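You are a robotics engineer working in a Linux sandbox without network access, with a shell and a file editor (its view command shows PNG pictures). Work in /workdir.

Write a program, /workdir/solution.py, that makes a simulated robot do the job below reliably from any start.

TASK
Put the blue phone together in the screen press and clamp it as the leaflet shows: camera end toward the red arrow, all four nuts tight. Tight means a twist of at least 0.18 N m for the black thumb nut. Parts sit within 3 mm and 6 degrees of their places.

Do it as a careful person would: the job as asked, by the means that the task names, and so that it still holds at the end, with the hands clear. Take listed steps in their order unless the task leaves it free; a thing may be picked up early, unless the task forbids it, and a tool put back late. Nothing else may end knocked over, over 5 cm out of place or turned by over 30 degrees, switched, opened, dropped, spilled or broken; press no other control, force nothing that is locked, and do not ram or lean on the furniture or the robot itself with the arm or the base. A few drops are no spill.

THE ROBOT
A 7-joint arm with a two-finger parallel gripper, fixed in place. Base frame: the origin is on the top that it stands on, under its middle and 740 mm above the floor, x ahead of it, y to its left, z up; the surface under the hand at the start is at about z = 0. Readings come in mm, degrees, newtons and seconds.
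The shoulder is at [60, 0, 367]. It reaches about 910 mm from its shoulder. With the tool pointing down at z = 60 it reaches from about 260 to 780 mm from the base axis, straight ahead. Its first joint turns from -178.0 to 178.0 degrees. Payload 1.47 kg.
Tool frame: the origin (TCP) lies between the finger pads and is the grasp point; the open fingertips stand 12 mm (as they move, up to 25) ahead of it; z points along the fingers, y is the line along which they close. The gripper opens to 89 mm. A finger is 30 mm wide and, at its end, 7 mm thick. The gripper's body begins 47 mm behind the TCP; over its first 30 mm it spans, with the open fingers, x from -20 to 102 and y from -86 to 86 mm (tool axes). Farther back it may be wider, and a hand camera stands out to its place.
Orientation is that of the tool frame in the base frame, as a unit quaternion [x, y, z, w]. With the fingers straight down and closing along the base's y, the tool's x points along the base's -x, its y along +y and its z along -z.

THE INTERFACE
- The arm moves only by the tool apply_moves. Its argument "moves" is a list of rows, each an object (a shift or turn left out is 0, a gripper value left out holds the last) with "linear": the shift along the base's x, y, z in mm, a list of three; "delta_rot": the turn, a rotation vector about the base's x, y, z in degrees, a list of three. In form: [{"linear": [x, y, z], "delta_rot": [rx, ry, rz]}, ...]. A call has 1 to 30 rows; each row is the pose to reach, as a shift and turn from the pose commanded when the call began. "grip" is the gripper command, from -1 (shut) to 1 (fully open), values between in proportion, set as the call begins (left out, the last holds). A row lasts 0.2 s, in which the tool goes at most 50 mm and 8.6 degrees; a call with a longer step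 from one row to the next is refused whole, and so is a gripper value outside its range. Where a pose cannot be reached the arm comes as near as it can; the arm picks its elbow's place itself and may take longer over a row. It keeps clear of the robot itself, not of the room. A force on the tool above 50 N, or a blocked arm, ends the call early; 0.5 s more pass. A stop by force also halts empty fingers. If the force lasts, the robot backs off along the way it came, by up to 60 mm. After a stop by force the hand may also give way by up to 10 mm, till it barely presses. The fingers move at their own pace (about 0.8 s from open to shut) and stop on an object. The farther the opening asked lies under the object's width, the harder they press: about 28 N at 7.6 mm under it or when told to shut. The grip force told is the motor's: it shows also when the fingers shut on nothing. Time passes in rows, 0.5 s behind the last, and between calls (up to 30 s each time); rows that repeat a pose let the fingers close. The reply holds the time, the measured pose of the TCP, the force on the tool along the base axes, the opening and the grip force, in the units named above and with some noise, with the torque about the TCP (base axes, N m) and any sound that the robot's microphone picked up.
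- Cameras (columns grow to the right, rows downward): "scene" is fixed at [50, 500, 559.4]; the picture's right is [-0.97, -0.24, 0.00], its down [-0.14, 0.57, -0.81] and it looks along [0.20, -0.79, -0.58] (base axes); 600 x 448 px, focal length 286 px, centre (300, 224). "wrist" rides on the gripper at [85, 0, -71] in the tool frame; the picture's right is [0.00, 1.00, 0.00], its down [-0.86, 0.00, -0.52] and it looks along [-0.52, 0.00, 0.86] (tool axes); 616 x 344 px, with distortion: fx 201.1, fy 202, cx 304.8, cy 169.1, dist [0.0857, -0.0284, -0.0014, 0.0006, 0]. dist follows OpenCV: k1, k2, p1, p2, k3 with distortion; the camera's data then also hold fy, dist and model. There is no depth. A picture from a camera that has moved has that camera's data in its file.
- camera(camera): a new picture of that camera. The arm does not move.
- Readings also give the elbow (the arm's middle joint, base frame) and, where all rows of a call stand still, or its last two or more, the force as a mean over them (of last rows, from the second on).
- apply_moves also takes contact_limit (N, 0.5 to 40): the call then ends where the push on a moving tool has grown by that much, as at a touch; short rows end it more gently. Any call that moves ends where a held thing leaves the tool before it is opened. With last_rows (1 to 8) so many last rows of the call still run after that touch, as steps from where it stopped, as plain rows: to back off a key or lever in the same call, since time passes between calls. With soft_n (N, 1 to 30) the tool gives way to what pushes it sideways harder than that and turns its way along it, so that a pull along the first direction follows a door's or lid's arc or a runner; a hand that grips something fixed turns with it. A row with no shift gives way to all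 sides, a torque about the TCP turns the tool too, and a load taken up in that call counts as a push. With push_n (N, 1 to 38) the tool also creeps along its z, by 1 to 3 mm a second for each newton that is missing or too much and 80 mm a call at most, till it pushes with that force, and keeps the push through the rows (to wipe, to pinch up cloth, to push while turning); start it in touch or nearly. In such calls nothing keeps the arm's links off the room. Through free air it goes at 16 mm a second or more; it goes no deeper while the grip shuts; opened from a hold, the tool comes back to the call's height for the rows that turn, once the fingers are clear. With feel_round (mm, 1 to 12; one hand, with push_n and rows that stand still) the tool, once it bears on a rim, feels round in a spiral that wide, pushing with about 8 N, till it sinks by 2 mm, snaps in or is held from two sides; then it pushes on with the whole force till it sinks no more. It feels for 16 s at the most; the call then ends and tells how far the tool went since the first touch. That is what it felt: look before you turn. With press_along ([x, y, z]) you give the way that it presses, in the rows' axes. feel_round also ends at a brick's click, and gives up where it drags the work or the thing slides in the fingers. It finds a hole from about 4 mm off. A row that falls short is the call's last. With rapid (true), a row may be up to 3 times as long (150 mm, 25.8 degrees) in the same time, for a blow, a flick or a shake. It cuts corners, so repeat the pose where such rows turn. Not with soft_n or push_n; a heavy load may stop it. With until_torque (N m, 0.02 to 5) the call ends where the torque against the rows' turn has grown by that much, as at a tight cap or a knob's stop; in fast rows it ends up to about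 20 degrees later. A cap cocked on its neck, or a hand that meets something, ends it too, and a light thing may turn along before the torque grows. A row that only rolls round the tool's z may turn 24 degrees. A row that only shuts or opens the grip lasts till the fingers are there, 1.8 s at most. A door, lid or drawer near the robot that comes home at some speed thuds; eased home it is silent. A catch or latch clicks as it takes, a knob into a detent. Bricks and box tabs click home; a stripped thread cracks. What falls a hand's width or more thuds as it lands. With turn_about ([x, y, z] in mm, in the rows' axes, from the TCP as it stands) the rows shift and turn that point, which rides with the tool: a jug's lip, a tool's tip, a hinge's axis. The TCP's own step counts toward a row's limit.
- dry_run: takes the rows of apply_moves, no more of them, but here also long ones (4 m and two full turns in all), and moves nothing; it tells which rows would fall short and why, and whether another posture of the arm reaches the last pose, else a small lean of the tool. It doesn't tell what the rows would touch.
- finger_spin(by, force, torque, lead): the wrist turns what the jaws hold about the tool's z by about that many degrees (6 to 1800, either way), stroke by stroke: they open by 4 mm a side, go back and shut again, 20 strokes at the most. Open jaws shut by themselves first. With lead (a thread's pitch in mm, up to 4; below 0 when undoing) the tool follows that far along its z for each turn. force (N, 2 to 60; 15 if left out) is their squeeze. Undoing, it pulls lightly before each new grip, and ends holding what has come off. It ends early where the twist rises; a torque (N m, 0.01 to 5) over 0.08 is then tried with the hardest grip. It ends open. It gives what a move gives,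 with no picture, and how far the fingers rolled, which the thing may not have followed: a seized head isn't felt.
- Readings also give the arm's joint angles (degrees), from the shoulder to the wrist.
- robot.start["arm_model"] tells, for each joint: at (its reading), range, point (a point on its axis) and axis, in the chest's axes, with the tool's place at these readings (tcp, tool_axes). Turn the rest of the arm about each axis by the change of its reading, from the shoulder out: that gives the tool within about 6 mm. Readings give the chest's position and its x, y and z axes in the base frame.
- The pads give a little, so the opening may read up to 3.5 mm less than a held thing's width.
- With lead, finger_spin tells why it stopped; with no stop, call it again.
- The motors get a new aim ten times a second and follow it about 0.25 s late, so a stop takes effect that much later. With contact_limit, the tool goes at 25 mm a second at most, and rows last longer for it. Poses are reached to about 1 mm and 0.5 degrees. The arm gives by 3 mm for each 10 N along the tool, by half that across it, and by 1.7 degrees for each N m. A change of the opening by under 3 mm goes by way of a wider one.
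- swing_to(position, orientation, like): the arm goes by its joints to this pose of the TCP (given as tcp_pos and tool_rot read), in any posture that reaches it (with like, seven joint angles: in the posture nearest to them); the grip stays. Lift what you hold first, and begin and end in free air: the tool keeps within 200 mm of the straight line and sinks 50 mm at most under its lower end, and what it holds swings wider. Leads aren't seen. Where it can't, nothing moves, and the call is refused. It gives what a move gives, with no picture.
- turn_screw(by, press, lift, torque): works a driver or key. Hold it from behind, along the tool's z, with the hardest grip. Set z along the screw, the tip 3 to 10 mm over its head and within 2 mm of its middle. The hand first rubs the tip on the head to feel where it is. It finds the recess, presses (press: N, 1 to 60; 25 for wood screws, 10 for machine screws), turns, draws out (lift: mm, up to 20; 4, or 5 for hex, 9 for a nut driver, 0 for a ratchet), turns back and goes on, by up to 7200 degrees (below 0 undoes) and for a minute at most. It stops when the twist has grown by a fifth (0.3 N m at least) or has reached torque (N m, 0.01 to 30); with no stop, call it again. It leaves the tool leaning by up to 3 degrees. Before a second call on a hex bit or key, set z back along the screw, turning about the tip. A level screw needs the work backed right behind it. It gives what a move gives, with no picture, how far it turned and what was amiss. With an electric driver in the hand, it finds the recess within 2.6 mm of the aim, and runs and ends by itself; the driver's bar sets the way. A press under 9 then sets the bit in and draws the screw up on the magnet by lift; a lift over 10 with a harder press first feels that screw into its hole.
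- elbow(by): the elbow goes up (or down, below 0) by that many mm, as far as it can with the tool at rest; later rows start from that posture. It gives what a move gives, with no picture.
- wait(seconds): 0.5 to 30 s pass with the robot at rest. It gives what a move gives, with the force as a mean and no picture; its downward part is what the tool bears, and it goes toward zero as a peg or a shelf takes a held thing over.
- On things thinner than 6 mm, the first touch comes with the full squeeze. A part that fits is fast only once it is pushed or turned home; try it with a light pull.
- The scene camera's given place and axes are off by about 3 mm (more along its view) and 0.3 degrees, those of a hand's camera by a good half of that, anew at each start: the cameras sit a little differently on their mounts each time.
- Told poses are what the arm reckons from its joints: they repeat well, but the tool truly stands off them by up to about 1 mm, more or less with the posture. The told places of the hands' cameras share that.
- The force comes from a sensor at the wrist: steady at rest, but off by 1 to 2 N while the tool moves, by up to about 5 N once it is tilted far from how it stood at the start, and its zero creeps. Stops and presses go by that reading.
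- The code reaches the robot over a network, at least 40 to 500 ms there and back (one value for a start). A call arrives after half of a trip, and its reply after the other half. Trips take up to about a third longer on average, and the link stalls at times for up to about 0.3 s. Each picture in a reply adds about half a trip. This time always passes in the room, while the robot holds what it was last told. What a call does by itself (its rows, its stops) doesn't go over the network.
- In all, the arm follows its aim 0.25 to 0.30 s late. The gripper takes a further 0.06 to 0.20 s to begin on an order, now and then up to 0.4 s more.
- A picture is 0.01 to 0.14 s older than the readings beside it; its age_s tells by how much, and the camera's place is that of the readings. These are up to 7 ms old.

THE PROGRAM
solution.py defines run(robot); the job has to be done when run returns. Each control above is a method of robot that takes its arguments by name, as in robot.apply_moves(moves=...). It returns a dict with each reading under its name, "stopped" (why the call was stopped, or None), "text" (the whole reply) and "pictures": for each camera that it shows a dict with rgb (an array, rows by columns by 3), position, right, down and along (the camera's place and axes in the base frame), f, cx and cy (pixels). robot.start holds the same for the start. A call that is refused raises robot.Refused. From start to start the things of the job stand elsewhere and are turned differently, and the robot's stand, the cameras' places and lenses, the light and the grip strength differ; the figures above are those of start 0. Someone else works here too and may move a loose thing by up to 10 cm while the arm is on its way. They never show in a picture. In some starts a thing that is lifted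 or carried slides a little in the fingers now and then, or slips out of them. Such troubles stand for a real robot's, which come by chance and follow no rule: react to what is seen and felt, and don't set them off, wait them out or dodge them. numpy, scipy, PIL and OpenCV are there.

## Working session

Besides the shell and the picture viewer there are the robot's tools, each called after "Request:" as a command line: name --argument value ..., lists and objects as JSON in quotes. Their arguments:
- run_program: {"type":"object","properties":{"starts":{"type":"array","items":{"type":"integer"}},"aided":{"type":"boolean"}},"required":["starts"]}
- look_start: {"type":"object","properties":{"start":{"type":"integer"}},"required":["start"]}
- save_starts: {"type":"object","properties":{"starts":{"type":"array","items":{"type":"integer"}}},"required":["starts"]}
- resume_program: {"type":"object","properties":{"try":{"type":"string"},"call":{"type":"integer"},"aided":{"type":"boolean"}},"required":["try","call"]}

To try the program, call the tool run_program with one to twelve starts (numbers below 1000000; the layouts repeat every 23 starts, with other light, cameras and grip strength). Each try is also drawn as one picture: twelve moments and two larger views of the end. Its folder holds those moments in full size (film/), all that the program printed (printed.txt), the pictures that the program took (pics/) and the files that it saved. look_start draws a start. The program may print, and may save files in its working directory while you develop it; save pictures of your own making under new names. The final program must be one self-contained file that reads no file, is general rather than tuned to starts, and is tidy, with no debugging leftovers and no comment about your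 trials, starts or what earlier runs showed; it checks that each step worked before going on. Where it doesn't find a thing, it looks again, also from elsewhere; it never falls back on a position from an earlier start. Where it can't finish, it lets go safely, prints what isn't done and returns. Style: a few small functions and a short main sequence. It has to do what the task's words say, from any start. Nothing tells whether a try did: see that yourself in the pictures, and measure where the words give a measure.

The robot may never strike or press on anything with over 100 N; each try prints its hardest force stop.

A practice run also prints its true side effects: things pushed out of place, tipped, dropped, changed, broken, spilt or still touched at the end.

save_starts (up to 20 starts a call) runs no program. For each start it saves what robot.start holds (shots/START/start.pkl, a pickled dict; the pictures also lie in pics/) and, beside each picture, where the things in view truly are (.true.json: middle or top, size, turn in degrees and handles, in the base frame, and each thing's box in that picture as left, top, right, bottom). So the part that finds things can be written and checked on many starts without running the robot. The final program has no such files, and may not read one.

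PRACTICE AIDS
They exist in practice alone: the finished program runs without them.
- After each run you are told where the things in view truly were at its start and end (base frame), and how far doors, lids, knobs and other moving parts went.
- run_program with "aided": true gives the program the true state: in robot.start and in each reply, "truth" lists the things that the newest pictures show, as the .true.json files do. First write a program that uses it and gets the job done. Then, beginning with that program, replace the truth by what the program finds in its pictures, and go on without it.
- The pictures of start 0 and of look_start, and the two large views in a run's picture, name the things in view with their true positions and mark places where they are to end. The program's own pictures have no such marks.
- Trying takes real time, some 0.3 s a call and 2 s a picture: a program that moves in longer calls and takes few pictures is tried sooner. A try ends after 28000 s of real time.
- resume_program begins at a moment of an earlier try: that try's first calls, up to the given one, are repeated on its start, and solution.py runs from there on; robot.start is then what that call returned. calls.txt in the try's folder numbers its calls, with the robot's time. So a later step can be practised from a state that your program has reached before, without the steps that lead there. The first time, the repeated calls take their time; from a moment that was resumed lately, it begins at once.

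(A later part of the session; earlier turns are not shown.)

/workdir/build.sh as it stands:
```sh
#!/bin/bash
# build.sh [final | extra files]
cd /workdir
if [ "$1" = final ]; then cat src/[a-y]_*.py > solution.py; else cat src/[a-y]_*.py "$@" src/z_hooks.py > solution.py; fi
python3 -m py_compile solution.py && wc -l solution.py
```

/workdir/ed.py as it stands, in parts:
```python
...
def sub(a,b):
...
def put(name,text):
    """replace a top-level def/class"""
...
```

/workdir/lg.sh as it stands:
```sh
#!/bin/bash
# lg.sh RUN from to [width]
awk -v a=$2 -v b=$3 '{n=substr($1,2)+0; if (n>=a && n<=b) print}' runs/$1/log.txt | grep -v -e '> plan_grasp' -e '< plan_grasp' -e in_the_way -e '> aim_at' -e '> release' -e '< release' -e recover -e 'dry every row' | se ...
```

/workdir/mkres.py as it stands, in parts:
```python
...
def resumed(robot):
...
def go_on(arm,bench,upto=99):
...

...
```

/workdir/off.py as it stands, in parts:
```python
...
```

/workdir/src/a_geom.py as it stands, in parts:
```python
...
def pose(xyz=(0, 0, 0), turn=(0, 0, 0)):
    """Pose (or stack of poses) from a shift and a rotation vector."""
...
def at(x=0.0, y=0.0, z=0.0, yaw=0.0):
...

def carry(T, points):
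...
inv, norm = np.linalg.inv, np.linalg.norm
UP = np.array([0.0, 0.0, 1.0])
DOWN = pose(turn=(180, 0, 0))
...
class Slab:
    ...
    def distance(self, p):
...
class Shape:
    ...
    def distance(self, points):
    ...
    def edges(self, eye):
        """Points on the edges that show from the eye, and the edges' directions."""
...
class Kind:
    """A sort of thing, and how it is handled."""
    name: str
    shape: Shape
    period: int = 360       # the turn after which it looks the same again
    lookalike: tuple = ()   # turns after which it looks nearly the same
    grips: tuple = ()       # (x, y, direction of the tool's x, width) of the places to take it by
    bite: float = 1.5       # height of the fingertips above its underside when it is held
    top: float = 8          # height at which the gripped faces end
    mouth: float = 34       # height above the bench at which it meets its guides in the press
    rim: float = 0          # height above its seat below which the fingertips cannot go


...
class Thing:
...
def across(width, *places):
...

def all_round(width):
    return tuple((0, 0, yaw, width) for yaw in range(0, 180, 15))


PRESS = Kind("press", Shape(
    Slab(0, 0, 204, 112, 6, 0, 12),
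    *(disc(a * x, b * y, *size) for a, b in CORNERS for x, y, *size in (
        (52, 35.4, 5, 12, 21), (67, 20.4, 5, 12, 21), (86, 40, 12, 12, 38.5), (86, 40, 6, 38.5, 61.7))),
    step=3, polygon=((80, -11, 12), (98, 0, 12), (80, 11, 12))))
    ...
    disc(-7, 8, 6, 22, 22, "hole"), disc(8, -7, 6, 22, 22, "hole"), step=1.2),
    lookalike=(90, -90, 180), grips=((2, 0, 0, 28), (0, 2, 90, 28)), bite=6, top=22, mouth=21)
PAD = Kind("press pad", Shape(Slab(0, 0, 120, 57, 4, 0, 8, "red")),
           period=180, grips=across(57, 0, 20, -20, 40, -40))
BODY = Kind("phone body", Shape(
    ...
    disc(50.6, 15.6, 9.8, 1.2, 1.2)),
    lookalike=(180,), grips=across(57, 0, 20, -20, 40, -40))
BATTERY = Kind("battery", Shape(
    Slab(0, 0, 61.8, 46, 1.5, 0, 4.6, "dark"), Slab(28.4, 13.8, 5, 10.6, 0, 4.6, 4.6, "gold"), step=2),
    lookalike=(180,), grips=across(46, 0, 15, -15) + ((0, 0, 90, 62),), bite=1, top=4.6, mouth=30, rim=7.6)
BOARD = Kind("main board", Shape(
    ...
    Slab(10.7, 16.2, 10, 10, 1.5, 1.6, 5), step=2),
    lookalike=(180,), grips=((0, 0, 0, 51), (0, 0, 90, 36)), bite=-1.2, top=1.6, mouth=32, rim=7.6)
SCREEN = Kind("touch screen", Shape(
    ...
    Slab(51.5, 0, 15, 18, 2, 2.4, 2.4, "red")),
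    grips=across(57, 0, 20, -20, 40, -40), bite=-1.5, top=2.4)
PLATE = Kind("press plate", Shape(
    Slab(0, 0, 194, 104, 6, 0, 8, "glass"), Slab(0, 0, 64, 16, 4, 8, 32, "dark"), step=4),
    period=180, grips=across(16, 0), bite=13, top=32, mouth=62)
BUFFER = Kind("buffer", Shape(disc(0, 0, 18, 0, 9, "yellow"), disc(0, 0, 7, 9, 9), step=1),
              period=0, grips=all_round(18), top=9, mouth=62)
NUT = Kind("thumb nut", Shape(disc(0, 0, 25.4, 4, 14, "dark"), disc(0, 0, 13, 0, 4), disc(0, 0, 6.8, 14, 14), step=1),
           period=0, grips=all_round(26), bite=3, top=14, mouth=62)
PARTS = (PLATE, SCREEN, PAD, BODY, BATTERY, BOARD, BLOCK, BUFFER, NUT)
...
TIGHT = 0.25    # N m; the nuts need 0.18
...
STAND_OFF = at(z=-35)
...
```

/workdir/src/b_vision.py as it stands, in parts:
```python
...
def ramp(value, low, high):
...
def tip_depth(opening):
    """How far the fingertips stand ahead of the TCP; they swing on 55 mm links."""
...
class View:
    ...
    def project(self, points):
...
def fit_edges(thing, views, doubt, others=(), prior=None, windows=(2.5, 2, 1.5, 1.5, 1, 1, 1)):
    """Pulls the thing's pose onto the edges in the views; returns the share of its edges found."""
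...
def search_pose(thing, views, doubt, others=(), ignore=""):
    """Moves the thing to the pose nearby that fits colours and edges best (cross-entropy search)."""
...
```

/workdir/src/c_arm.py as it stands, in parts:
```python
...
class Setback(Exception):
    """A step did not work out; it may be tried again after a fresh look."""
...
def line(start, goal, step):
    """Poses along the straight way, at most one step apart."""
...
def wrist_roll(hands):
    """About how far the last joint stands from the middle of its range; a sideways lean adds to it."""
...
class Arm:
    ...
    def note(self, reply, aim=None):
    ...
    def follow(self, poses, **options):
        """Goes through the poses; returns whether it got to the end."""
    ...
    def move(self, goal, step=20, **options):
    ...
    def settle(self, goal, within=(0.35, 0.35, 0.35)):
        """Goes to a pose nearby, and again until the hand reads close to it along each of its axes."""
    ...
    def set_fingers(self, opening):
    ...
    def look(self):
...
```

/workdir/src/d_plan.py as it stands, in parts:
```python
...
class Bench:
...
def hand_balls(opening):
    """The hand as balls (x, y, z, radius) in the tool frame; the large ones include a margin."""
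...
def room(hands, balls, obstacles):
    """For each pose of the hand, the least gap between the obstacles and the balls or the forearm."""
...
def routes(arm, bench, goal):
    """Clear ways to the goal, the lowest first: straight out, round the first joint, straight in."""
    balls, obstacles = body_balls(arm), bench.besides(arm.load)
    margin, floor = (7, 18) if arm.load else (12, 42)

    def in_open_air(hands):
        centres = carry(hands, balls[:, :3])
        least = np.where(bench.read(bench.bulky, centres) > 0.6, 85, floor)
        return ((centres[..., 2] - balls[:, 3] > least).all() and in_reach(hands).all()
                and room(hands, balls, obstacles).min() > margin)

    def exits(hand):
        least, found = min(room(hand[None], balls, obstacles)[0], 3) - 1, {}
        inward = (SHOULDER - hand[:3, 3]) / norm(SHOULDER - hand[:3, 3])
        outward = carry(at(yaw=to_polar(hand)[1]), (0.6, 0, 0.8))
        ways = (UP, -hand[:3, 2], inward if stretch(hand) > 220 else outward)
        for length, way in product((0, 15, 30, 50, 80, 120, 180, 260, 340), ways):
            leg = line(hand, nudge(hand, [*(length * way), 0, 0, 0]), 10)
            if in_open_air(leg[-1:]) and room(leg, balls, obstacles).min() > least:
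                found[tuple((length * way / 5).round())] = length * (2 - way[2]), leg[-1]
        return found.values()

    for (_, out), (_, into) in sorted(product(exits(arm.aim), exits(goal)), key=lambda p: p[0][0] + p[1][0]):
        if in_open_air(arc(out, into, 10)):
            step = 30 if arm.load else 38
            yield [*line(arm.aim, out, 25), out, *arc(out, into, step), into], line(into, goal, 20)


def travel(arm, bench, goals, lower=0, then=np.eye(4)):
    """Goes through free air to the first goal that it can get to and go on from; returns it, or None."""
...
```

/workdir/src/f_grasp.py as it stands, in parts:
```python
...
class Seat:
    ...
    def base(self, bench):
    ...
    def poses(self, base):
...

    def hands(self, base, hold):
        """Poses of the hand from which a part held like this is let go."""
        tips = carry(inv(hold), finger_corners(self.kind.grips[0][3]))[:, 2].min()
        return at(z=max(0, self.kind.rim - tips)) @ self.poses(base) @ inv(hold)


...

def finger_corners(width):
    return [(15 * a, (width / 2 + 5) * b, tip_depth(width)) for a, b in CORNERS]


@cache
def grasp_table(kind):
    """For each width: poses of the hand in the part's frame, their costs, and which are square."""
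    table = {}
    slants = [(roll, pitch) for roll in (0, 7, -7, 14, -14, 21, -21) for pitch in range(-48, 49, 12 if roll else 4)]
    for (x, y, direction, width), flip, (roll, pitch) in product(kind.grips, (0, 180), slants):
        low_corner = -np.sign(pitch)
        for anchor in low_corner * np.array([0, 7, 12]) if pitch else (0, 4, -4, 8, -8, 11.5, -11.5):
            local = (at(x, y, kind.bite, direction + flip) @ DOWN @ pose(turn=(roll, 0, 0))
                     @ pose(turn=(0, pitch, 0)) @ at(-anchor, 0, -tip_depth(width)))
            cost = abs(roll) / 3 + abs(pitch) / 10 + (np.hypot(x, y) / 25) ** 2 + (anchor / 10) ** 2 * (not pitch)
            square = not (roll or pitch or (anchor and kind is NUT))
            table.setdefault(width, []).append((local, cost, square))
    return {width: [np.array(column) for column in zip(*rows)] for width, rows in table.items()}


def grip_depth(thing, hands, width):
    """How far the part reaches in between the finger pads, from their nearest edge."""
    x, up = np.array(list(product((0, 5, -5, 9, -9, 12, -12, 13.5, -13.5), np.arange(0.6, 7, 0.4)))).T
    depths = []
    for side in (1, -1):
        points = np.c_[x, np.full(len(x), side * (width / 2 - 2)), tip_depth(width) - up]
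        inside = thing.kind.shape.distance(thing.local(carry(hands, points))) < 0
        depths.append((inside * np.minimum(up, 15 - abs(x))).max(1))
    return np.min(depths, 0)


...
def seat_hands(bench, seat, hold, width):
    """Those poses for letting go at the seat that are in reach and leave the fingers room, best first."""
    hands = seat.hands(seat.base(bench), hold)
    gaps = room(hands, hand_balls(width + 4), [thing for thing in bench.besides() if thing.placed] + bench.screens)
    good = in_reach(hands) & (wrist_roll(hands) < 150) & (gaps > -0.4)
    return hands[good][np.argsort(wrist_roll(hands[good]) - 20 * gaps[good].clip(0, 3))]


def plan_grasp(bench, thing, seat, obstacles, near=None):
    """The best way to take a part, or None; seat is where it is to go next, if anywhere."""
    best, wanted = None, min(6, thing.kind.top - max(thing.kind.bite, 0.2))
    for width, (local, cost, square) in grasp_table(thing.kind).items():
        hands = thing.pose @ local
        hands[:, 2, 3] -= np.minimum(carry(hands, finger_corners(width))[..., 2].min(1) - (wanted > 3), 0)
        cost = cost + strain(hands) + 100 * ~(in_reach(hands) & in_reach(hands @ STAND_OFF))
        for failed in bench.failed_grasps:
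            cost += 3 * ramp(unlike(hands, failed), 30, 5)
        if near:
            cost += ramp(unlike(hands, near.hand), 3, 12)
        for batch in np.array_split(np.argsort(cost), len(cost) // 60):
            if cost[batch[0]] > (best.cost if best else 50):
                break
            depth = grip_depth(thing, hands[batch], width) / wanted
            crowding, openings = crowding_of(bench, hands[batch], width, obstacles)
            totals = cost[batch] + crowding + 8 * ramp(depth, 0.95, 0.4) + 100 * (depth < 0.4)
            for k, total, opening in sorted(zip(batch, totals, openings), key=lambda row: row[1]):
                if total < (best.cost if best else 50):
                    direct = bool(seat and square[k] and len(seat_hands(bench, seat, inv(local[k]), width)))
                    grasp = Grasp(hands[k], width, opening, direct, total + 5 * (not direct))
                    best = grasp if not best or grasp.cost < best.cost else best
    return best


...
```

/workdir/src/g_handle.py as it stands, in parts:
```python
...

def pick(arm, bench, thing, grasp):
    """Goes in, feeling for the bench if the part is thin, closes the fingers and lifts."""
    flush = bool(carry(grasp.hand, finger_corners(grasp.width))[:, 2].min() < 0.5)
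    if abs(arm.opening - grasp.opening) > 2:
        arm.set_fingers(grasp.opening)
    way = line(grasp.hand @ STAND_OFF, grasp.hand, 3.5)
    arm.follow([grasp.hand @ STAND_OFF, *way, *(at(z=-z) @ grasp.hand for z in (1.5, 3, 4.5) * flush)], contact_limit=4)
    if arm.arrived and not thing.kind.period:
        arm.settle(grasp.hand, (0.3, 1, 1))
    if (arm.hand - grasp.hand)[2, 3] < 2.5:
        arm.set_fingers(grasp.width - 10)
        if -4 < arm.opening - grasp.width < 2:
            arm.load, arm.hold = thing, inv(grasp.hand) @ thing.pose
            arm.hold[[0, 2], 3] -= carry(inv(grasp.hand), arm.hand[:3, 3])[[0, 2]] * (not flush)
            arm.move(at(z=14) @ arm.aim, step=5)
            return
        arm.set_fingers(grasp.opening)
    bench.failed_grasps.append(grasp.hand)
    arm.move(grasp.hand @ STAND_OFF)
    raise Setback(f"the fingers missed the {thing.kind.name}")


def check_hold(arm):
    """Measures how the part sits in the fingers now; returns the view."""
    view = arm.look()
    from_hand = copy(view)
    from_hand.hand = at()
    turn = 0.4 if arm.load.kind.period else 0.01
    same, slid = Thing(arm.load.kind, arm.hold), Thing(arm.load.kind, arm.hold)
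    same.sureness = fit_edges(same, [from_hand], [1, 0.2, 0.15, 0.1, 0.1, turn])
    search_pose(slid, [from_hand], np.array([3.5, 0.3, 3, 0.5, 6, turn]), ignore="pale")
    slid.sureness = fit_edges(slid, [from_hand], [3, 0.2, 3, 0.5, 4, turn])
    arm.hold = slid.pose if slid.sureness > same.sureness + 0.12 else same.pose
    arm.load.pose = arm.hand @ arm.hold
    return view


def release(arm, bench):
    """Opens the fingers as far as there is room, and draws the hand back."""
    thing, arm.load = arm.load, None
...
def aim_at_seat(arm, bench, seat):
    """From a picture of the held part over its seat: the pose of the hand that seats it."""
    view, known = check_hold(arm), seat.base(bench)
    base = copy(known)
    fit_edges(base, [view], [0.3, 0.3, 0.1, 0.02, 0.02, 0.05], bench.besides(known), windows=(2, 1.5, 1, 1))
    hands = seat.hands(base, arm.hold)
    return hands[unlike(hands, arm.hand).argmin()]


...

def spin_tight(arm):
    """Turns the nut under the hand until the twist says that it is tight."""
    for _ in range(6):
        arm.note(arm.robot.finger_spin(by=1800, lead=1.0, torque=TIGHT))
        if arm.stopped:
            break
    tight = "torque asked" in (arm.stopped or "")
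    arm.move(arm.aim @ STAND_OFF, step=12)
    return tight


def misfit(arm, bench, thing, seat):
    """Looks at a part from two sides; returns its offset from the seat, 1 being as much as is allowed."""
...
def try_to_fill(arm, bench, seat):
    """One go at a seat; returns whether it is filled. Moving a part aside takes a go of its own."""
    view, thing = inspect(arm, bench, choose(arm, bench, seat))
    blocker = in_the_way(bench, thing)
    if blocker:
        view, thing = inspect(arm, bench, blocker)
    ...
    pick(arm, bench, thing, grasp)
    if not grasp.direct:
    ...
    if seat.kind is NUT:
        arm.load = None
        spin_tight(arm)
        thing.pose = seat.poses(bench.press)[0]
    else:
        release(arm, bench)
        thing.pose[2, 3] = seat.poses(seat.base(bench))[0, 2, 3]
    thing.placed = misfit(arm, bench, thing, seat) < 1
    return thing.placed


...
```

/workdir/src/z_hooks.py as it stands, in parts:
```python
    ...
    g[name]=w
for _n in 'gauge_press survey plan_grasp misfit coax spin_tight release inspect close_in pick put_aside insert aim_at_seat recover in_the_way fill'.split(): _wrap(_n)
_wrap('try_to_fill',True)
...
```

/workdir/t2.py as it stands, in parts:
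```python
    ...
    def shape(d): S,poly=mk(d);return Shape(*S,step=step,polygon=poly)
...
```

View /workdir/tmp/a.png

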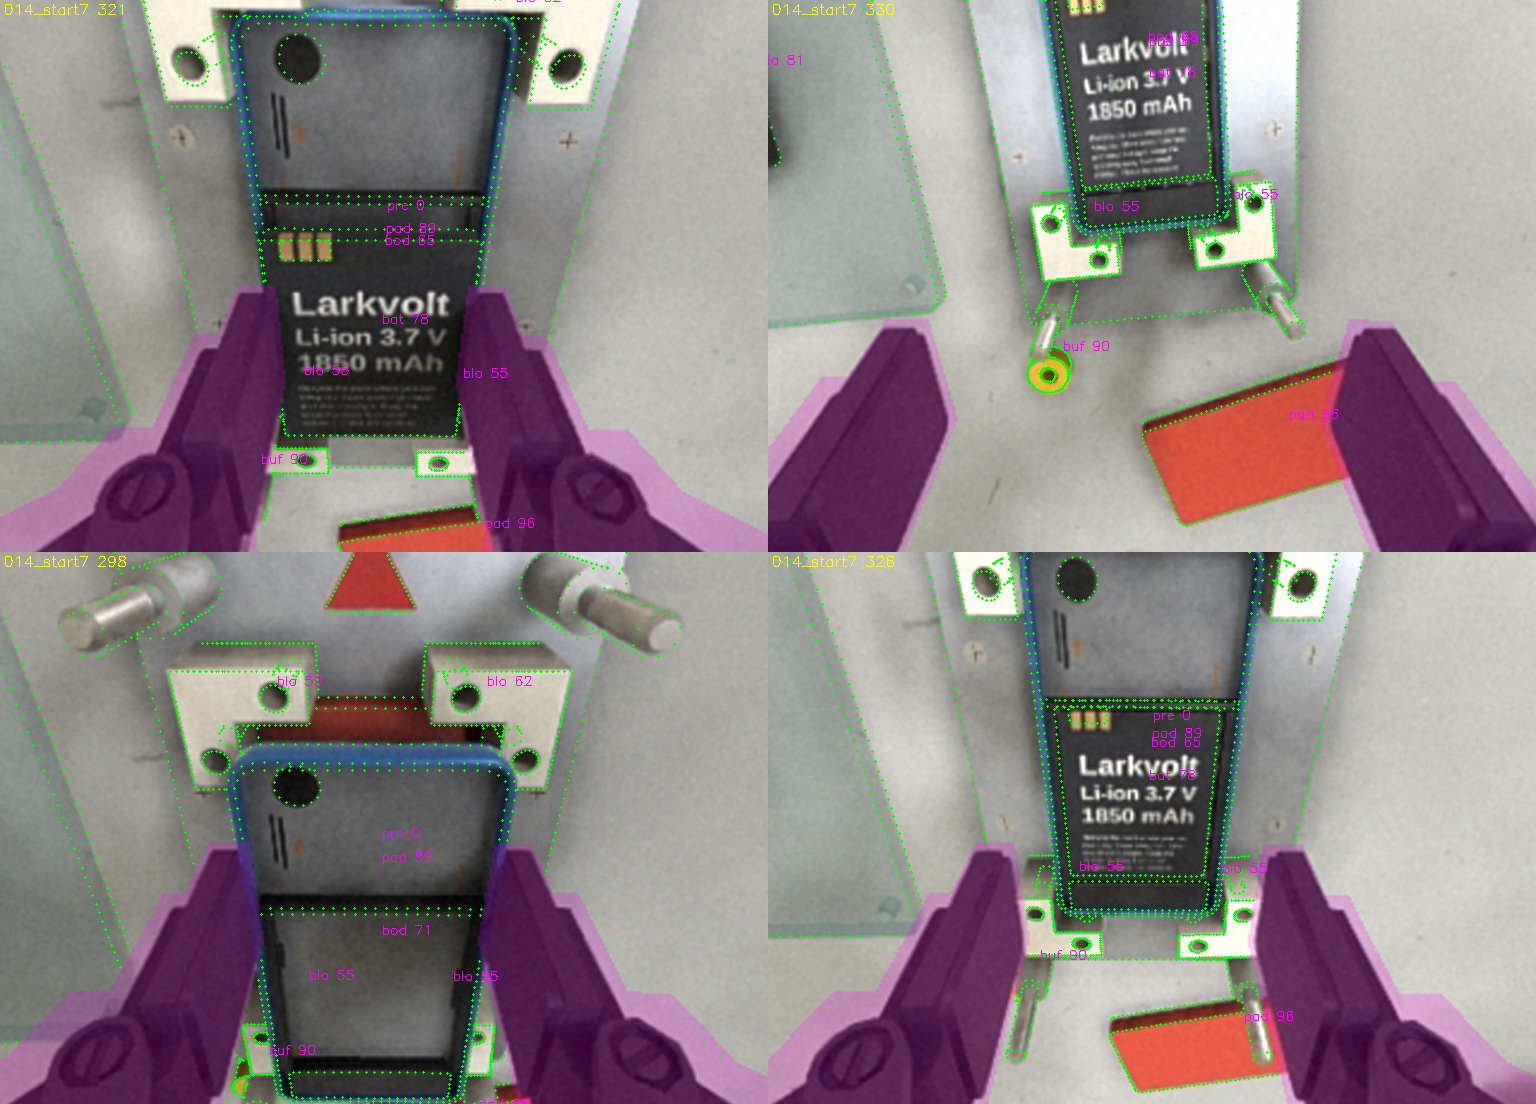

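```bash
cd /workdir
python3 - <<'EOF'
from ed import *
sub('''    grips: tuple = ()       # (x, y, direction of the tool's x, width) of the places to take it by
    bite: float = 1.5       # height of the fingertips above its underside when it is held
    top: float = 8          # height at which the gripped faces end
''','''    grips: tuple = ()       # (x, y, height of the fingertips, direction of the tool's x, width)
''')
put('across','''def across(width, bite, places=(0, 20, -20, 40, -40)):
    return tuple((x, 0, bite, 0, width) for x in places)''')
put('all_round','''def all_round(width, bite):
    return tuple((0, 0, bite, yaw, width) for yaw in range(0, 180, 15))''')
sub('grips=((2, 0, 0, 28), (0, 2, 90, 28)), bite=6, top=22, mouth=21)','grips=((2, 0, 6, 0, 28), (0, 2, 6, 90, 28)), mouth=21)')
sub('''           period=180, grips=across(57, 0, 20, -20, 40, -40))''','''           period=180, grips=across(57, 1.5))''')
sub('''    lookalike=(180,), grips=across(57, 0, 20, -20, 40, -40))''','''    lookalike=(180,), grips=across(57, 1.5))''')
sub('grips=across(46, 0, 15, -15) + ((0, 0, 90, 62),), bite=1, top=4.6, mouth=30, rim=7.6)','grips=across(46, 0.8, (0, 15, -15)) + ((0, 0, 0.8, 90, 62),), mouth=30, rim=7.6)')
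sub('''lookalike=(180,), grips=((0, 0, 0, 51), (0, 0, 90, 36)), bite=-1.2, top=1.6, mouth=32, rim=7.6)''',
'''lookalike=(180,), mouth=32, rim=7.6,
    grips=((-2, -8, 2, 90, 24), (-11, -8, 2, 0, 26), (0, 0, -1.5, 0, 51), (0, 0, -1.5, 90, 36)))''')
sub('grips=across(57, 0, 20, -20, 40, -40), bite=-1.5, top=2.4)','grips=across(57, -1.2))')
sub('grips=across(16, 0), bite=13, top=32, mouth=62)','grips=across(16, 13, (0,)), mouth=62)')
sub('grips=all_round(18), top=9, mouth=62)','grips=all_round(18, 1.5), mouth=62)')
sub('grips=all_round(26), bite=3, top=14, mouth=62)','grips=all_round(26, 3), mouth=62)')
sub('''    def hands(self, base, hold):''','''    def hands(self, base, hold, width):''')
sub('finger_corners(self.kind.grips[0][3])','finger_corners(width)')
sub('hands = seat.hands(seat.base(bench), hold)','hands = seat.hands(seat.base(bench), hold, width)')
sub('hands = seat.hands(base, arm.hold)','hands = seat.hands(base, arm.hold, arm.opening)')
put('grasp_table','''def grasp_table(kind):
    """For each width: poses of the hand in the part's frame, their costs, and which are square."""
    table = {}
    slants = [(roll, pitch) for roll in (0, 7, -7, 14, -14, 21, -21) for pitch in range(-48, 49, 12 if roll else 4)]
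    for (x, y, bite, direction, width), flip, (roll, pitch) in product(kind.grips, (0, 180), slants):
        low_corner = -np.sign(pitch)
        for anchor in low_corner * np.array([0, 7, 12]) if pitch else (0, 4, -4, 8, -8, 11.5, -11.5):
            local = (at(x, y, bite, direction + flip) @ DOWN @ pose(turn=(roll, 0, 0))
                     @ pose(turn=(0, pitch, 0)) @ at(-anchor, 0, -tip_depth(width)))
            cost = abs(roll) / 3 + abs(pitch) / 10 + (np.hypot(x, y) / 25) ** 2 + (anchor / 10) ** 2 * (not pitch)
            square = not (roll or pitch or (anchor and kind is NUT))
            table.setdefault(width, []).append((local, cost, square))
    for width, rows in table.items():
        local, cost, square = map(np.array, zip(*rows))
        balls = np.r_[hand_balls(width + 6), hand_balls(width + 12)]
        fouls = (kind.shape.distance(carry(local, balls[:, :3])) - balls[:, 3]).min(1) < -0.3
        table[width] = local[~fouls], cost[~fouls], square[~fouls]
    return table''')
put('grip_depth','''def grip_depth(thing, hands, width):
    """How far the part reaches in between the finger pads, past their rounded edges."""
    x, up = np.array(list(product((0, 5, -5, 9, -9, 12, -12, 13.5, -13.5), np.arange(1.5, 7, 0.4)))).T
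    depths = []
    for side in (1, -1):
        points = np.c_[x, np.full(len(x), side * (width / 2 - 2)), tip_depth(width) - up]
        inside = thing.kind.shape.distance(thing.local(carry(hands, points))) < 0
        depths.append((inside * np.minimum(up - 1.2, 15 - abs(x))).max(1))
    return np.min(depths, 0)''')
sub('''    best, wanted = None, min(6, thing.kind.top - max(thing.kind.bite, 0.2))
    for width, (local, cost, square) in grasp_table(thing.kind).items():
        hands = thing.pose @ local
''','''    best = None
    for width, (local, cost, square) in grasp_table(thing.kind).items():
        hands = thing.pose @ local
        wanted = grip_depth(thing, hands[square], width).max()
''')
sub('np.array_split(np.argsort(cost), len(cost) // 60)','np.array_split(np.argsort(cost), len(cost) // 60 + 1)')
sub('8 * ramp(depth, 0.95, 0.4) + 100 * (depth < 0.4)','8 * ramp(depth, 0.95, 0.35) + 100 * (depth < 0.35)')
put('pick','''def pick(arm, bench, thing, grasp):
    """Goes in, feeling for the ground if the part is thin, closes the fingers and lifts."""
    if abs(arm.opening - grasp.opening) > 2:
        arm.set_fingers(grasp.opening)
    arm.follow([grasp.hand @ STAND_OFF, *line(grasp.hand @ STAND_OFF, grasp.hand, 3.5)], contact_limit=4)
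    if arm.arrived and carry(thing.pose, thing.kind.shape.rim)[:, 2].max() < 6.5:
        swing = tip_depth(grasp.width) - tip_depth(arm.opening)
        arm.move(at(z=-swing - 3.5) @ grasp.hand, step=0.6, contact_limit=2)
        arm.settle(at(z=swing) @ arm.hand, (1, 1, 0.25))
    elif arm.arrived:
        arm.settle(grasp.hand, (1 if thing.kind.period else 0.3, 1, 0.5))
    if (arm.hand - grasp.hand)[2, 3] < 2.5:
        arm.set_fingers(grasp.width - 10)
        if -4 < arm.opening - grasp.width < 2:
            arm.load, arm.hold = thing, inv(grasp.hand) @ thing.pose
            arm.hold[[0, 2], 3] -= carry(inv(grasp.hand), arm.hand[:3, 3])[[0, 2]]
            arm.move(at(z=14) @ arm.aim, step=5)
            return
        arm.set_fingers(grasp.opening)
    bench.failed_grasps.append(grasp.hand)
    arm.move(grasp.hand @ STAND_OFF)
    raise Setback(f"the fingers missed the {thing.kind.name}")''')
put('check_hold','''def check_hold(arm):
    """Measures how the part sits in the fingers now; returns the view."""
    view = arm.look()
    from_hand = copy(view)
    from_hand.hand = at()
    turn = 0.4 if arm.load.kind.period else 0.01
    same, slid = Thing(arm.load.kind, arm.hold), Thing(arm.load.kind, arm.hold)
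    same.sureness = fit_edges(same, [from_hand], [1, 0.2, 0.15, 0.1, 0.1, turn])
    search_pose(slid, [from_hand], np.array([3.5, 0.3, 3, 0.5, 6, turn]), ignore="pale")
    slid.sureness = fit_edges(slid, [from_hand], [3, 0.2, 3, 0.5, 4, turn])
    before, after = (from_hand.project(carry(hold, slid.kind.shape.rim)) for hold in (arm.hold, slid.pose))
    has_slid = slid.sureness > same.sureness + 0.1 and np.median(norm(after - before, axis=1)) > 3
    arm.hold = slid.pose if has_slid else same.pose
    arm.load.pose = arm.hand @ arm.hold
    if has_slid:
        raise Setback(f"the {slid.kind.name} has slid in the fingers")
    return view''')
put('spin_tight','''def press_home(arm, bench, seat):
    """Feels with shut fingers whether a part is down in the phone body, and works it in if it is not."""
    place = seat.poses(seat.base(bench))[0]
    hands = place @ pose((0, 0, 4.7 + tip_depth(0)), np.array([[90], [-90], [0], [180]]) * UP) @ DOWN
    arm.set_fingers(0)
    above = travel(arm, bench, at(z=14) @ hands[np.argsort(wrist_roll(hands) + [0, 0, 99, 99])], lower=14)
    if above is None:
        return False
    goal = at(z=-14) @ above
    for _ in range(4):
        arm.move(at(z=-2) @ goal, step=1.2, contact_limit=2.5)
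        down = (arm.hand - goal)[2, 3] < 1.5
        if not down:
            arm.follow([arm.aim] * 3, push_n=5, feel_round=3)
        arm.follow([at(z=8) @ arm.aim, above])
        if down:
            return True
    return False


def spin_tight(arm):
    """Turns the nut under the hand until the twist says that it is tight."""
    for _ in range(6):
        arm.note(arm.robot.finger_spin(by=1800, lead=1.0, torque=TIGHT))
        if arm.stopped:
            break
    tight = "torque asked" in (arm.stopped or "")
    arm.move(arm.aim @ STAND_OFF, step=12)
    return tight''')
sub('''        arm.load = None
        spin_tight(arm)
        thing.pose = seat.poses(bench.press)[0]
    else:
        release(arm, bench)
        thing.pose[2, 3] = seat.poses(seat.base(bench))[0, 2, 3]
    thing.placed = misfit(arm, bench, thing, seat) < 1
''','''        arm.load = None
        firm = spin_tight(arm)
    else:
        release(arm, bench)
        thing.pose[2, 3] = seat.poses(seat.base(bench))[0, 2, 3]
        firm = seat.holder is PRESS or press_home(arm, bench, seat)
    thing.placed = misfit(arm, bench, thing, seat) < 1 and firm
''')
sub('''    for (_, out), (_, into) in sorted(product(exits(arm.aim), exits(goal)), key=lambda p: p[0][0] + p[1][0]):
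''','''    if room(goal[None], balls, obstacles)[0] < -1:
        return
    for (_, out), (_, into) in sorted(product(exits(arm.aim), exits(goal)), key=lambda p: p[0][0] + p[1][0]):
''')
sub('misfit coax spin_tight','misfit press_home spin_tight')
EOF
python3 - <<'EOF'
import os;os.chdir('/workdir')
from off import *
for k in PARTS:
    t=time.time();print(k.name,{w:(len(a[0]),int(a[2].sum()),round(grip_depth(Thing(k,at()),a[0][a[2]],w).max(),1)) for w,a in grasp_table(k).items()},round(time.time()-t,1))
EOF
./build.sh
```

```text
press plate {16: (218, 14, np.float64(5.5))} 0.0
touch screen {57: (2650, 70, np.float64(2.3))} 0.1
press pad {57: (2650, 70, np.float64(5.1))} 0.1
phone body {57: (2650, 70, np.float64(5.1))} 0.1
battery {46: (1590, 42, np.float64(2.3)), 62: (530, 14, np.float64(2.3))} 0.1
main board {24: (30, 10, np.float64(1.5)), 26: (24, 8, np.float64(1.5)), 51: (530, 14, np.float64(1.5)), 36: (530, 14, np.float64(1.5))} 0.1
corner block {28: (652, 28, np.float64(5.5))} 0.0
buffer {18: (6360, 168, np.float64(5.5))} 0.3
thumb nut {26: (6360, 24, np.float64(5.5))} 0.3
1442 solution.py
Traceback (most recent call last):
  File "<stdin>", line 85, in <module>
  File "/workdir/ed.py", line 10, in put
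    f=_find('\n'+key);s=open(f).read();a=s.index('\n'+key)+1
  File "/workdir/ed.py", line 4, in _find
    assert len(fs)==1,(a,fs);return fs[0]
           ^^^^^^^^^^
AssertionError: ('\ndef check_hold(', ['/workdir/src/g_handle.py', '/workdir/src/z_hooks.py'])
```

Request:
run_program --starts '[3,7,11,1]' --aided true

```text
start 3: the program ran to its end; ended at 813 s after 391 calls; force stops 0; side effects: none; picture: runs/017_start3/film.png
truly, at the start (base frame, mm): cream corner block middle [160.0, 465.0, 11.0], turned -14.0 degrees; cream corner block middle [379.0, 465.0, 11.0], turned 105.0 degrees; cream corner block middle [524.0, 401.0, 11.0], turned -3.0 degrees; cream corner block middle [375.0, 392.0, 11.0], turned 73.0 degrees; red press pad middle [242.0, 308.0, 4.0], turned -14.0 degrees; red press pad middle [263.0, 399.0, 4.0], turned 2.0 degrees; blue phone body middle [285.0, -185.0, 4.0], turned 178.0 degrees; small main board middle [372.0, -97.0, 12.0], turned -85.0 degrees; slim black battery middle [392.0, 6.0, 10.0], turned -97.0 degrees; white touch screen middle [231.0, -102.0, 10.0], turned 3.0 degrees; clear press plate middle [389.0, 178.0, 16.0], turned -98.0 degrees; yellow buffer middle [73.0, 448.0, 5.0], turned 87.0 degrees; yellow buffer middle [353.0, 325.0, 5.0], turned -3.0 degrees; yellow buffer middle [439.0, 405.0, 5.0], turned -12.0 degrees; yellow buffer middle [120.0, 252.0, 5.0], turned -170.0 degrees; black thumb nut middle [434.0, -66.0, 7.0], turned 144.0 degrees
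truly, at the end (base frame, mm): cream corner block middle [268.0, 86.0, 23.0], turned -90.0 degrees; cream corner block middle [213.0, 204.0, 23.0], turned 90.0 degrees; cream corner block middle [31.0, 365.0, 11.0], turned 2.0 degrees; cream corner block middle [212.0, 86.0, 23.0], turned -180.0 degrees; red press pad middle [242.0, 308.0, 4.0], turned -14.0 degrees; red press pad middle [263.0, 399.0, 4.0], turned 2.0 degrees; blue phone body middle [285.0, -185.0, 4.0], turned 178.0 degrees; slim black battery middle [392.0, 6.0, 10.0], turned -97.0 degrees; white touch screen middle [231.0, -102.0, 10.0], turned 3.0 degrees; clear press plate middle [389.0, 178.0, 16.0], turned -98.0 degrees; yellow buffer middle [73.0, 448.0, 5.0], turned 87.0 degrees; yellow buffer middle [353.0, 325.0, 5.0], turned -3.0 degrees; yellow buffer middle [439.0, 405.0, 5.0], turned -12.0 degrees; yellow buffer middle [120.0, 252.0, 5.0], turned -170.0 degrees; black thumb nut middle [292.0, 5.0, 7.0], turned 92.0 degrees; press leaflet middle [577.0, 132.0, 133.0], turned -89.0 degrees
[129] the corner block does not get to its place as it is held
[214] the arm did not arrive: stopped in row 3: the force on the tool changed by as much as was asked; the commanded pose now lies on the row's line, as far along as the tool got
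[217] no place to look from
[269] no way to take the corner block
[310] the corner block does not get to its place as it is held
[331] the corner block does not get to its place as it is held
[357] the corner block does not get to its place as it is held
[389] the arm did not arrive: stopped in row 3: the force on the tool changed by as much as was asked; the commanded pose now lies on the row's line, as far along as the tool got
[391] the arm did not arrive: None
Not done: corner block, corner block, press pad, phone body, battery, main board, touch screen, press pad, press plate, buffer, buffer, buffer, buffer, thumb nut, thumb nut, thumb nut, thumb nut (the arm did not arrive: None).
calls 391 cpu 244

start 7: the program ran to its end; ended at 984 s after 356 calls; force stops 0; side effects: none; picture: runs/017_start7/film.png
truly, at the start (base frame, mm): cream corner block middle [354.0, 164.0, 11.0], turned 130.0 degrees; cream corner block middle [336.0, 115.0, 11.0], turned 130.0 degrees; cream corner block middle [400.0, 145.0, 11.0], turned 40.0 degrees; cream corner block middle [370.0, 313.0, 11.0], turned -67.0 degrees; red press pad middle [266.0, -158.0, 4.0], turned -153.0 degrees; red press pad middle [263.0, 6.0, 4.0], turned 60.0 degrees; blue phone body middle [569.0, -197.0, 4.0], turned -141.0 degrees; small main board middle [714.0, -176.0, 8.0], turned -25.0 degrees; slim black battery middle [630.0, -95.0, 11.0], turned -47.0 degrees; white touch screen middle [599.0, -260.0, 10.0], turned 45.0 degrees; clear press plate middle [527.0, 18.0, 16.0], turned -45.0 degrees; yellow buffer middle [600.0, 55.0, 5.0], turned 119.0 degrees; yellow buffer middle [479.0, -191.0, 5.0], turned 178.0 degrees; yellow buffer middle [253.0, 216.0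, 5.0], turned 32.0 degrees; yellow buffer middle [368.0, 45.0, 5.0], turned 39.0 degrees; black thumb nut middle [667.0, -30.0, 7.0], turned -38.0 degrees
truly, at the end (base frame, mm): cream corner block middle [386.0, -171.0, 11.0], turned 75.0 degrees; cream corner block middle [360.0, -59.0, 23.0], turned 134.0 degrees; cream corner block middle [481.0, -104.0, 23.0], turned -45.0 degrees; cream corner block middle [392.0, -44.0, 26.0], turned 11.0 degrees; red press pad middle [266.0, -158.0, 4.0], turned -153.0 degrees; red press pad middle [263.0, 6.0, 4.0], turned 60.0 degrees; blue phone body middle [569.0, -197.0, 4.0], turned -141.0 degrees; small main board middle [714.0, -176.0, 8.0], turned -25.0 degrees; slim black battery middle [630.0, -95.0, 11.0], turned -47.0 degrees; white touch screen middle [599.0, -260.0, 10.0], turned 45.0 degrees; clear press plate middle [527.0, 18.0, 16.0], turned -45.0 degrees; yellow buffer middle [479.0, -191.0, 5.0], turned 178.0 degrees; yellow buffer middle [368.0, 45.0, 5.0], turned 39.0 degrees; black thumb nut middle [667.0, -30.0, 7.0], turned -38.0 degrees; black thumb nut middle [754.0, -104.0, 7.0], turned 73.0 degrees; white cell spacer middle [95.0, 187.0, 6.0], turned -43.0 degrees
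[162] the corner block slipped out of the fingers
[186] the arm did not arrive: stopped in row 3: the force on the tool changed by as much as was asked; the commanded pose now lies on the row's line, as far along as the tool got
[232] the corner block does not go in
[261] the arm did not arrive: None
[266] the corner block is not where it was
[282] the arm did not arrive: stopped in row 3: the force on the tool changed by as much as was asked; the commanded pose now lies on the row's line, as far along as the tool got
[304] the arm did not arrive: stopped in row 1: the force on the tool changed by as much as was asked; the commanded pose now lies on the row's line, as far along as the tool got
[326] the arm did not arrive: stopped in row 2: the force on the tool changed by as much as was asked; the commanded pose now lies on the row's line, as far along as the tool got
[347] the corner block slipped out of the fingers
[356] the corner block is not where it was
Not done: corner block, corner block, corner block, press pad, phone body, battery, main board, touch screen, press pad, press plate, buffer, buffer, buffer, buffer, thumb nut, thumb nut, thumb nut, thumb nut (the corner block is not where it was).
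calls 356 cpu 247

start 11: the program ran to its end; ended at 796 s after 350 calls; force stops 0; side effects: none; picture: runs/017_start11/film.png
truly, at the start (base frame, mm): cream corner block middle [356.0, -68.0, 11.0], turned -139.0 degrees; cream corner block middle [428.0, -185.0, 11.0], turned -86.0 degrees; cream corner block middle [528.0, -96.0, 11.0], turned 120.0 degrees; cream corner block middle [91.0, -209.0, 11.0], turned -121.0 degrees; red press pad middle [268.0, -189.0, 4.0], turned -10.0 degrees; red press pad middle [243.0, -72.0, 4.0], turned 19.0 degrees; blue phone body middle [82.0, -484.0, 4.0], turned -162.0 degrees; small main board middle [426.0, -602.0, 3.0], turned -78.0 degrees; slim black battery middle [261.0, -518.0, 2.0], turned -79.0 degrees; white touch screen middle [240.0, -606.0, 10.0], turned -2.0 degrees; clear press plate middle [397.0, -354.0, 16.0], turned -88.0 degrees; yellow buffer middle [149.0, -380.0, 5.0], turned 36.0 degrees; yellow buffer middle [315.0, 17.0, 5.0], turned 91.0 degrees; yellow buffer middle [383.0, -126.0, 5.0], turned -124.0 degrees; yellow buffer middle [361.0, -184.0, 5.0], turned 13.0 degrees; black thumb nut middle [458.0, -488.0, 7.0], turned -88.0 degrees
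truly, at the end (base frame, mm): cream corner block middle [212.0, -296.0, 23.0], turned 90.0 degrees; cream corner block middle [213.0, -414.0, 23.0], turned 180.0 degrees; cream corner block middle [268.0, -296.0, 23.0], turned 0.0 degrees; cream corner block middle [268.0, -414.0, 23.0], turned -90.0 degrees; red press pad middle [243.0, -72.0, 4.0], turned 19.0 degrees; blue phone body middle [241.0, -355.0, 24.0], turned -90.0 degrees; small main board middle [426.0, -602.0, 3.0], turned -78.0 degrees; slim black battery middle [261.0, -518.0, 2.0], turned -79.0 degrees; white touch screen middle [240.0, -606.0, 10.0], turned -2.0 degrees; clear press plate middle [397.0, -354.0, 16.0], turned -88.0 degrees; yellow buffer middle [149.0, -380.0, 5.0], turned 36.0 degrees; yellow buffer middle [383.0, -126.0, 5.0], turned -124.0 degrees; yellow buffer middle [361.0, -184.0, 5.0], turned 13.0 degrees; black thumb nut middle [458.0, -488.0, 7.0], turned -88.0 degrees; black thumb nut middle [617.0, -601.0, 7.0], turned 7.0 degrees; black thumb nut middle [435.0, -548.0, 7.0], turned -176.0 degrees
[315] the phone body slipped out of the fingers
[326] no way to take the phone body
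[329] no way to take the phone body
[332] no way to take the phone body
[335] no way to take the phone body
[338] no way to take the phone body
[341] no way to take the phone body
[344] no way to take the phone body
[347] no way to take the phone body
[350] no way to take the phone body
Not done: phone body, battery, main board, touch screen, press pad, press plate, buffer, buffer, buffer, buffer, thumb nut, thumb nut, thumb nut, thumb nut (no way to take the phone body).
calls 350 cpu 368

start 1: the program ran to its end; ended at 838 s after 432 calls; force stops 0; side effects: none; picture: runs/017_start1/film.png
truly, at the start (base frame, mm): cream corner block middle [269.0, -227.0, 11.0], turned 143.0 degrees; cream corner block middle [215.0, -218.0, 11.0], turned 5.0 degrees; cream corner block middle [481.0, -146.0, 11.0], turned -124.0 degrees; cream corner block middle [409.0, -175.0, 11.0], turned 133.0 degrees; red press pad middle [45.0, -247.0, 4.0], turned 65.0 degrees; red press pad middle [284.0, -124.0, 4.0], turned 15.0 degrees; blue phone body middle [5.0, -459.0, 4.0], turned 118.0 degrees; small main board middle [309.0, -632.0, 11.0], turned -107.0 degrees; slim black battery middle [351.0, -557.0, 8.0], turned -91.0 degrees; white touch screen middle [113.0, -675.0, 7.0], turned -4.0 degrees; clear press plate middle [335.0, -410.0, 16.0], turned -90.0 degrees; yellow buffer middle [384.0, -126.0, 5.0], turned -41.0 degrees; yellow buffer middle [142.0, -177.0, 5.0], turned -117.0 degrees; yellow buffer middle [324.0, -220.0, 5.0], turned -152.0 degrees; yellow buffer middle [99.0, -364.0, 5.0], turned -67.0 degrees; black thumb nut middle [119.0, -480.0, 7.0], turned -169.0 degrees
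truly, at the end (base frame, mm): cream corner block middle [162.0, -464.0, 23.0], turned 180.0 degrees; cream corner block middle [162.0, -346.0, 23.0], turned 90.0 degrees; cream corner block middle [218.0, -464.0, 23.0], turned -90.0 degrees; cream corner block middle [218.0, -346.0, 23.0], turned 0.0 degrees; red press pad middle [190.0, -405.0, 16.0], turned 90.0 degrees; red press pad middle [284.0, -124.0, 4.0], turned 15.0 degrees; blue phone body middle [190.0, -405.0, 24.0], turned -90.0 degrees; small main board middle [309.0, -632.0, 11.0], turned -107.0 degrees; slim black battery middle [190.0, -391.0, 24.0], turned -91.0 degrees; white touch screen middle [113.0, -675.0, 7.0], turned -4.0 degrees; clear press plate middle [335.0, -410.0, 16.0], turned -90.0 degrees; yellow buffer middle [142.0, -177.0, 5.0], turned -117.0 degrees; yellow buffer middle [99.0, -364.0, 5.0], turned -67.0 degrees; black thumb nut middle [119.0, -480.0, 7.0], turned -169.0 degrees; black thumb nut middle [448.0, -707.0, 7.0], turned 81.0 degrees; black thumb nut middle [187.0, -570.0, 7.0], turned -62.0 degrees
[354] the battery has moved
[363] the battery has moved
[372] the battery has moved
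[382] the battery has moved
[392] the battery has moved
[402] the battery has moved
[412] the battery has moved
[422] the battery has moved
[432] the battery has moved
Not done: battery, main board, touch screen, press pad, press plate, buffer, buffer, buffer, buffer, thumb nut, thumb nut, thumb nut, thumb nut (the battery has moved).
calls 432 cpu 305
```

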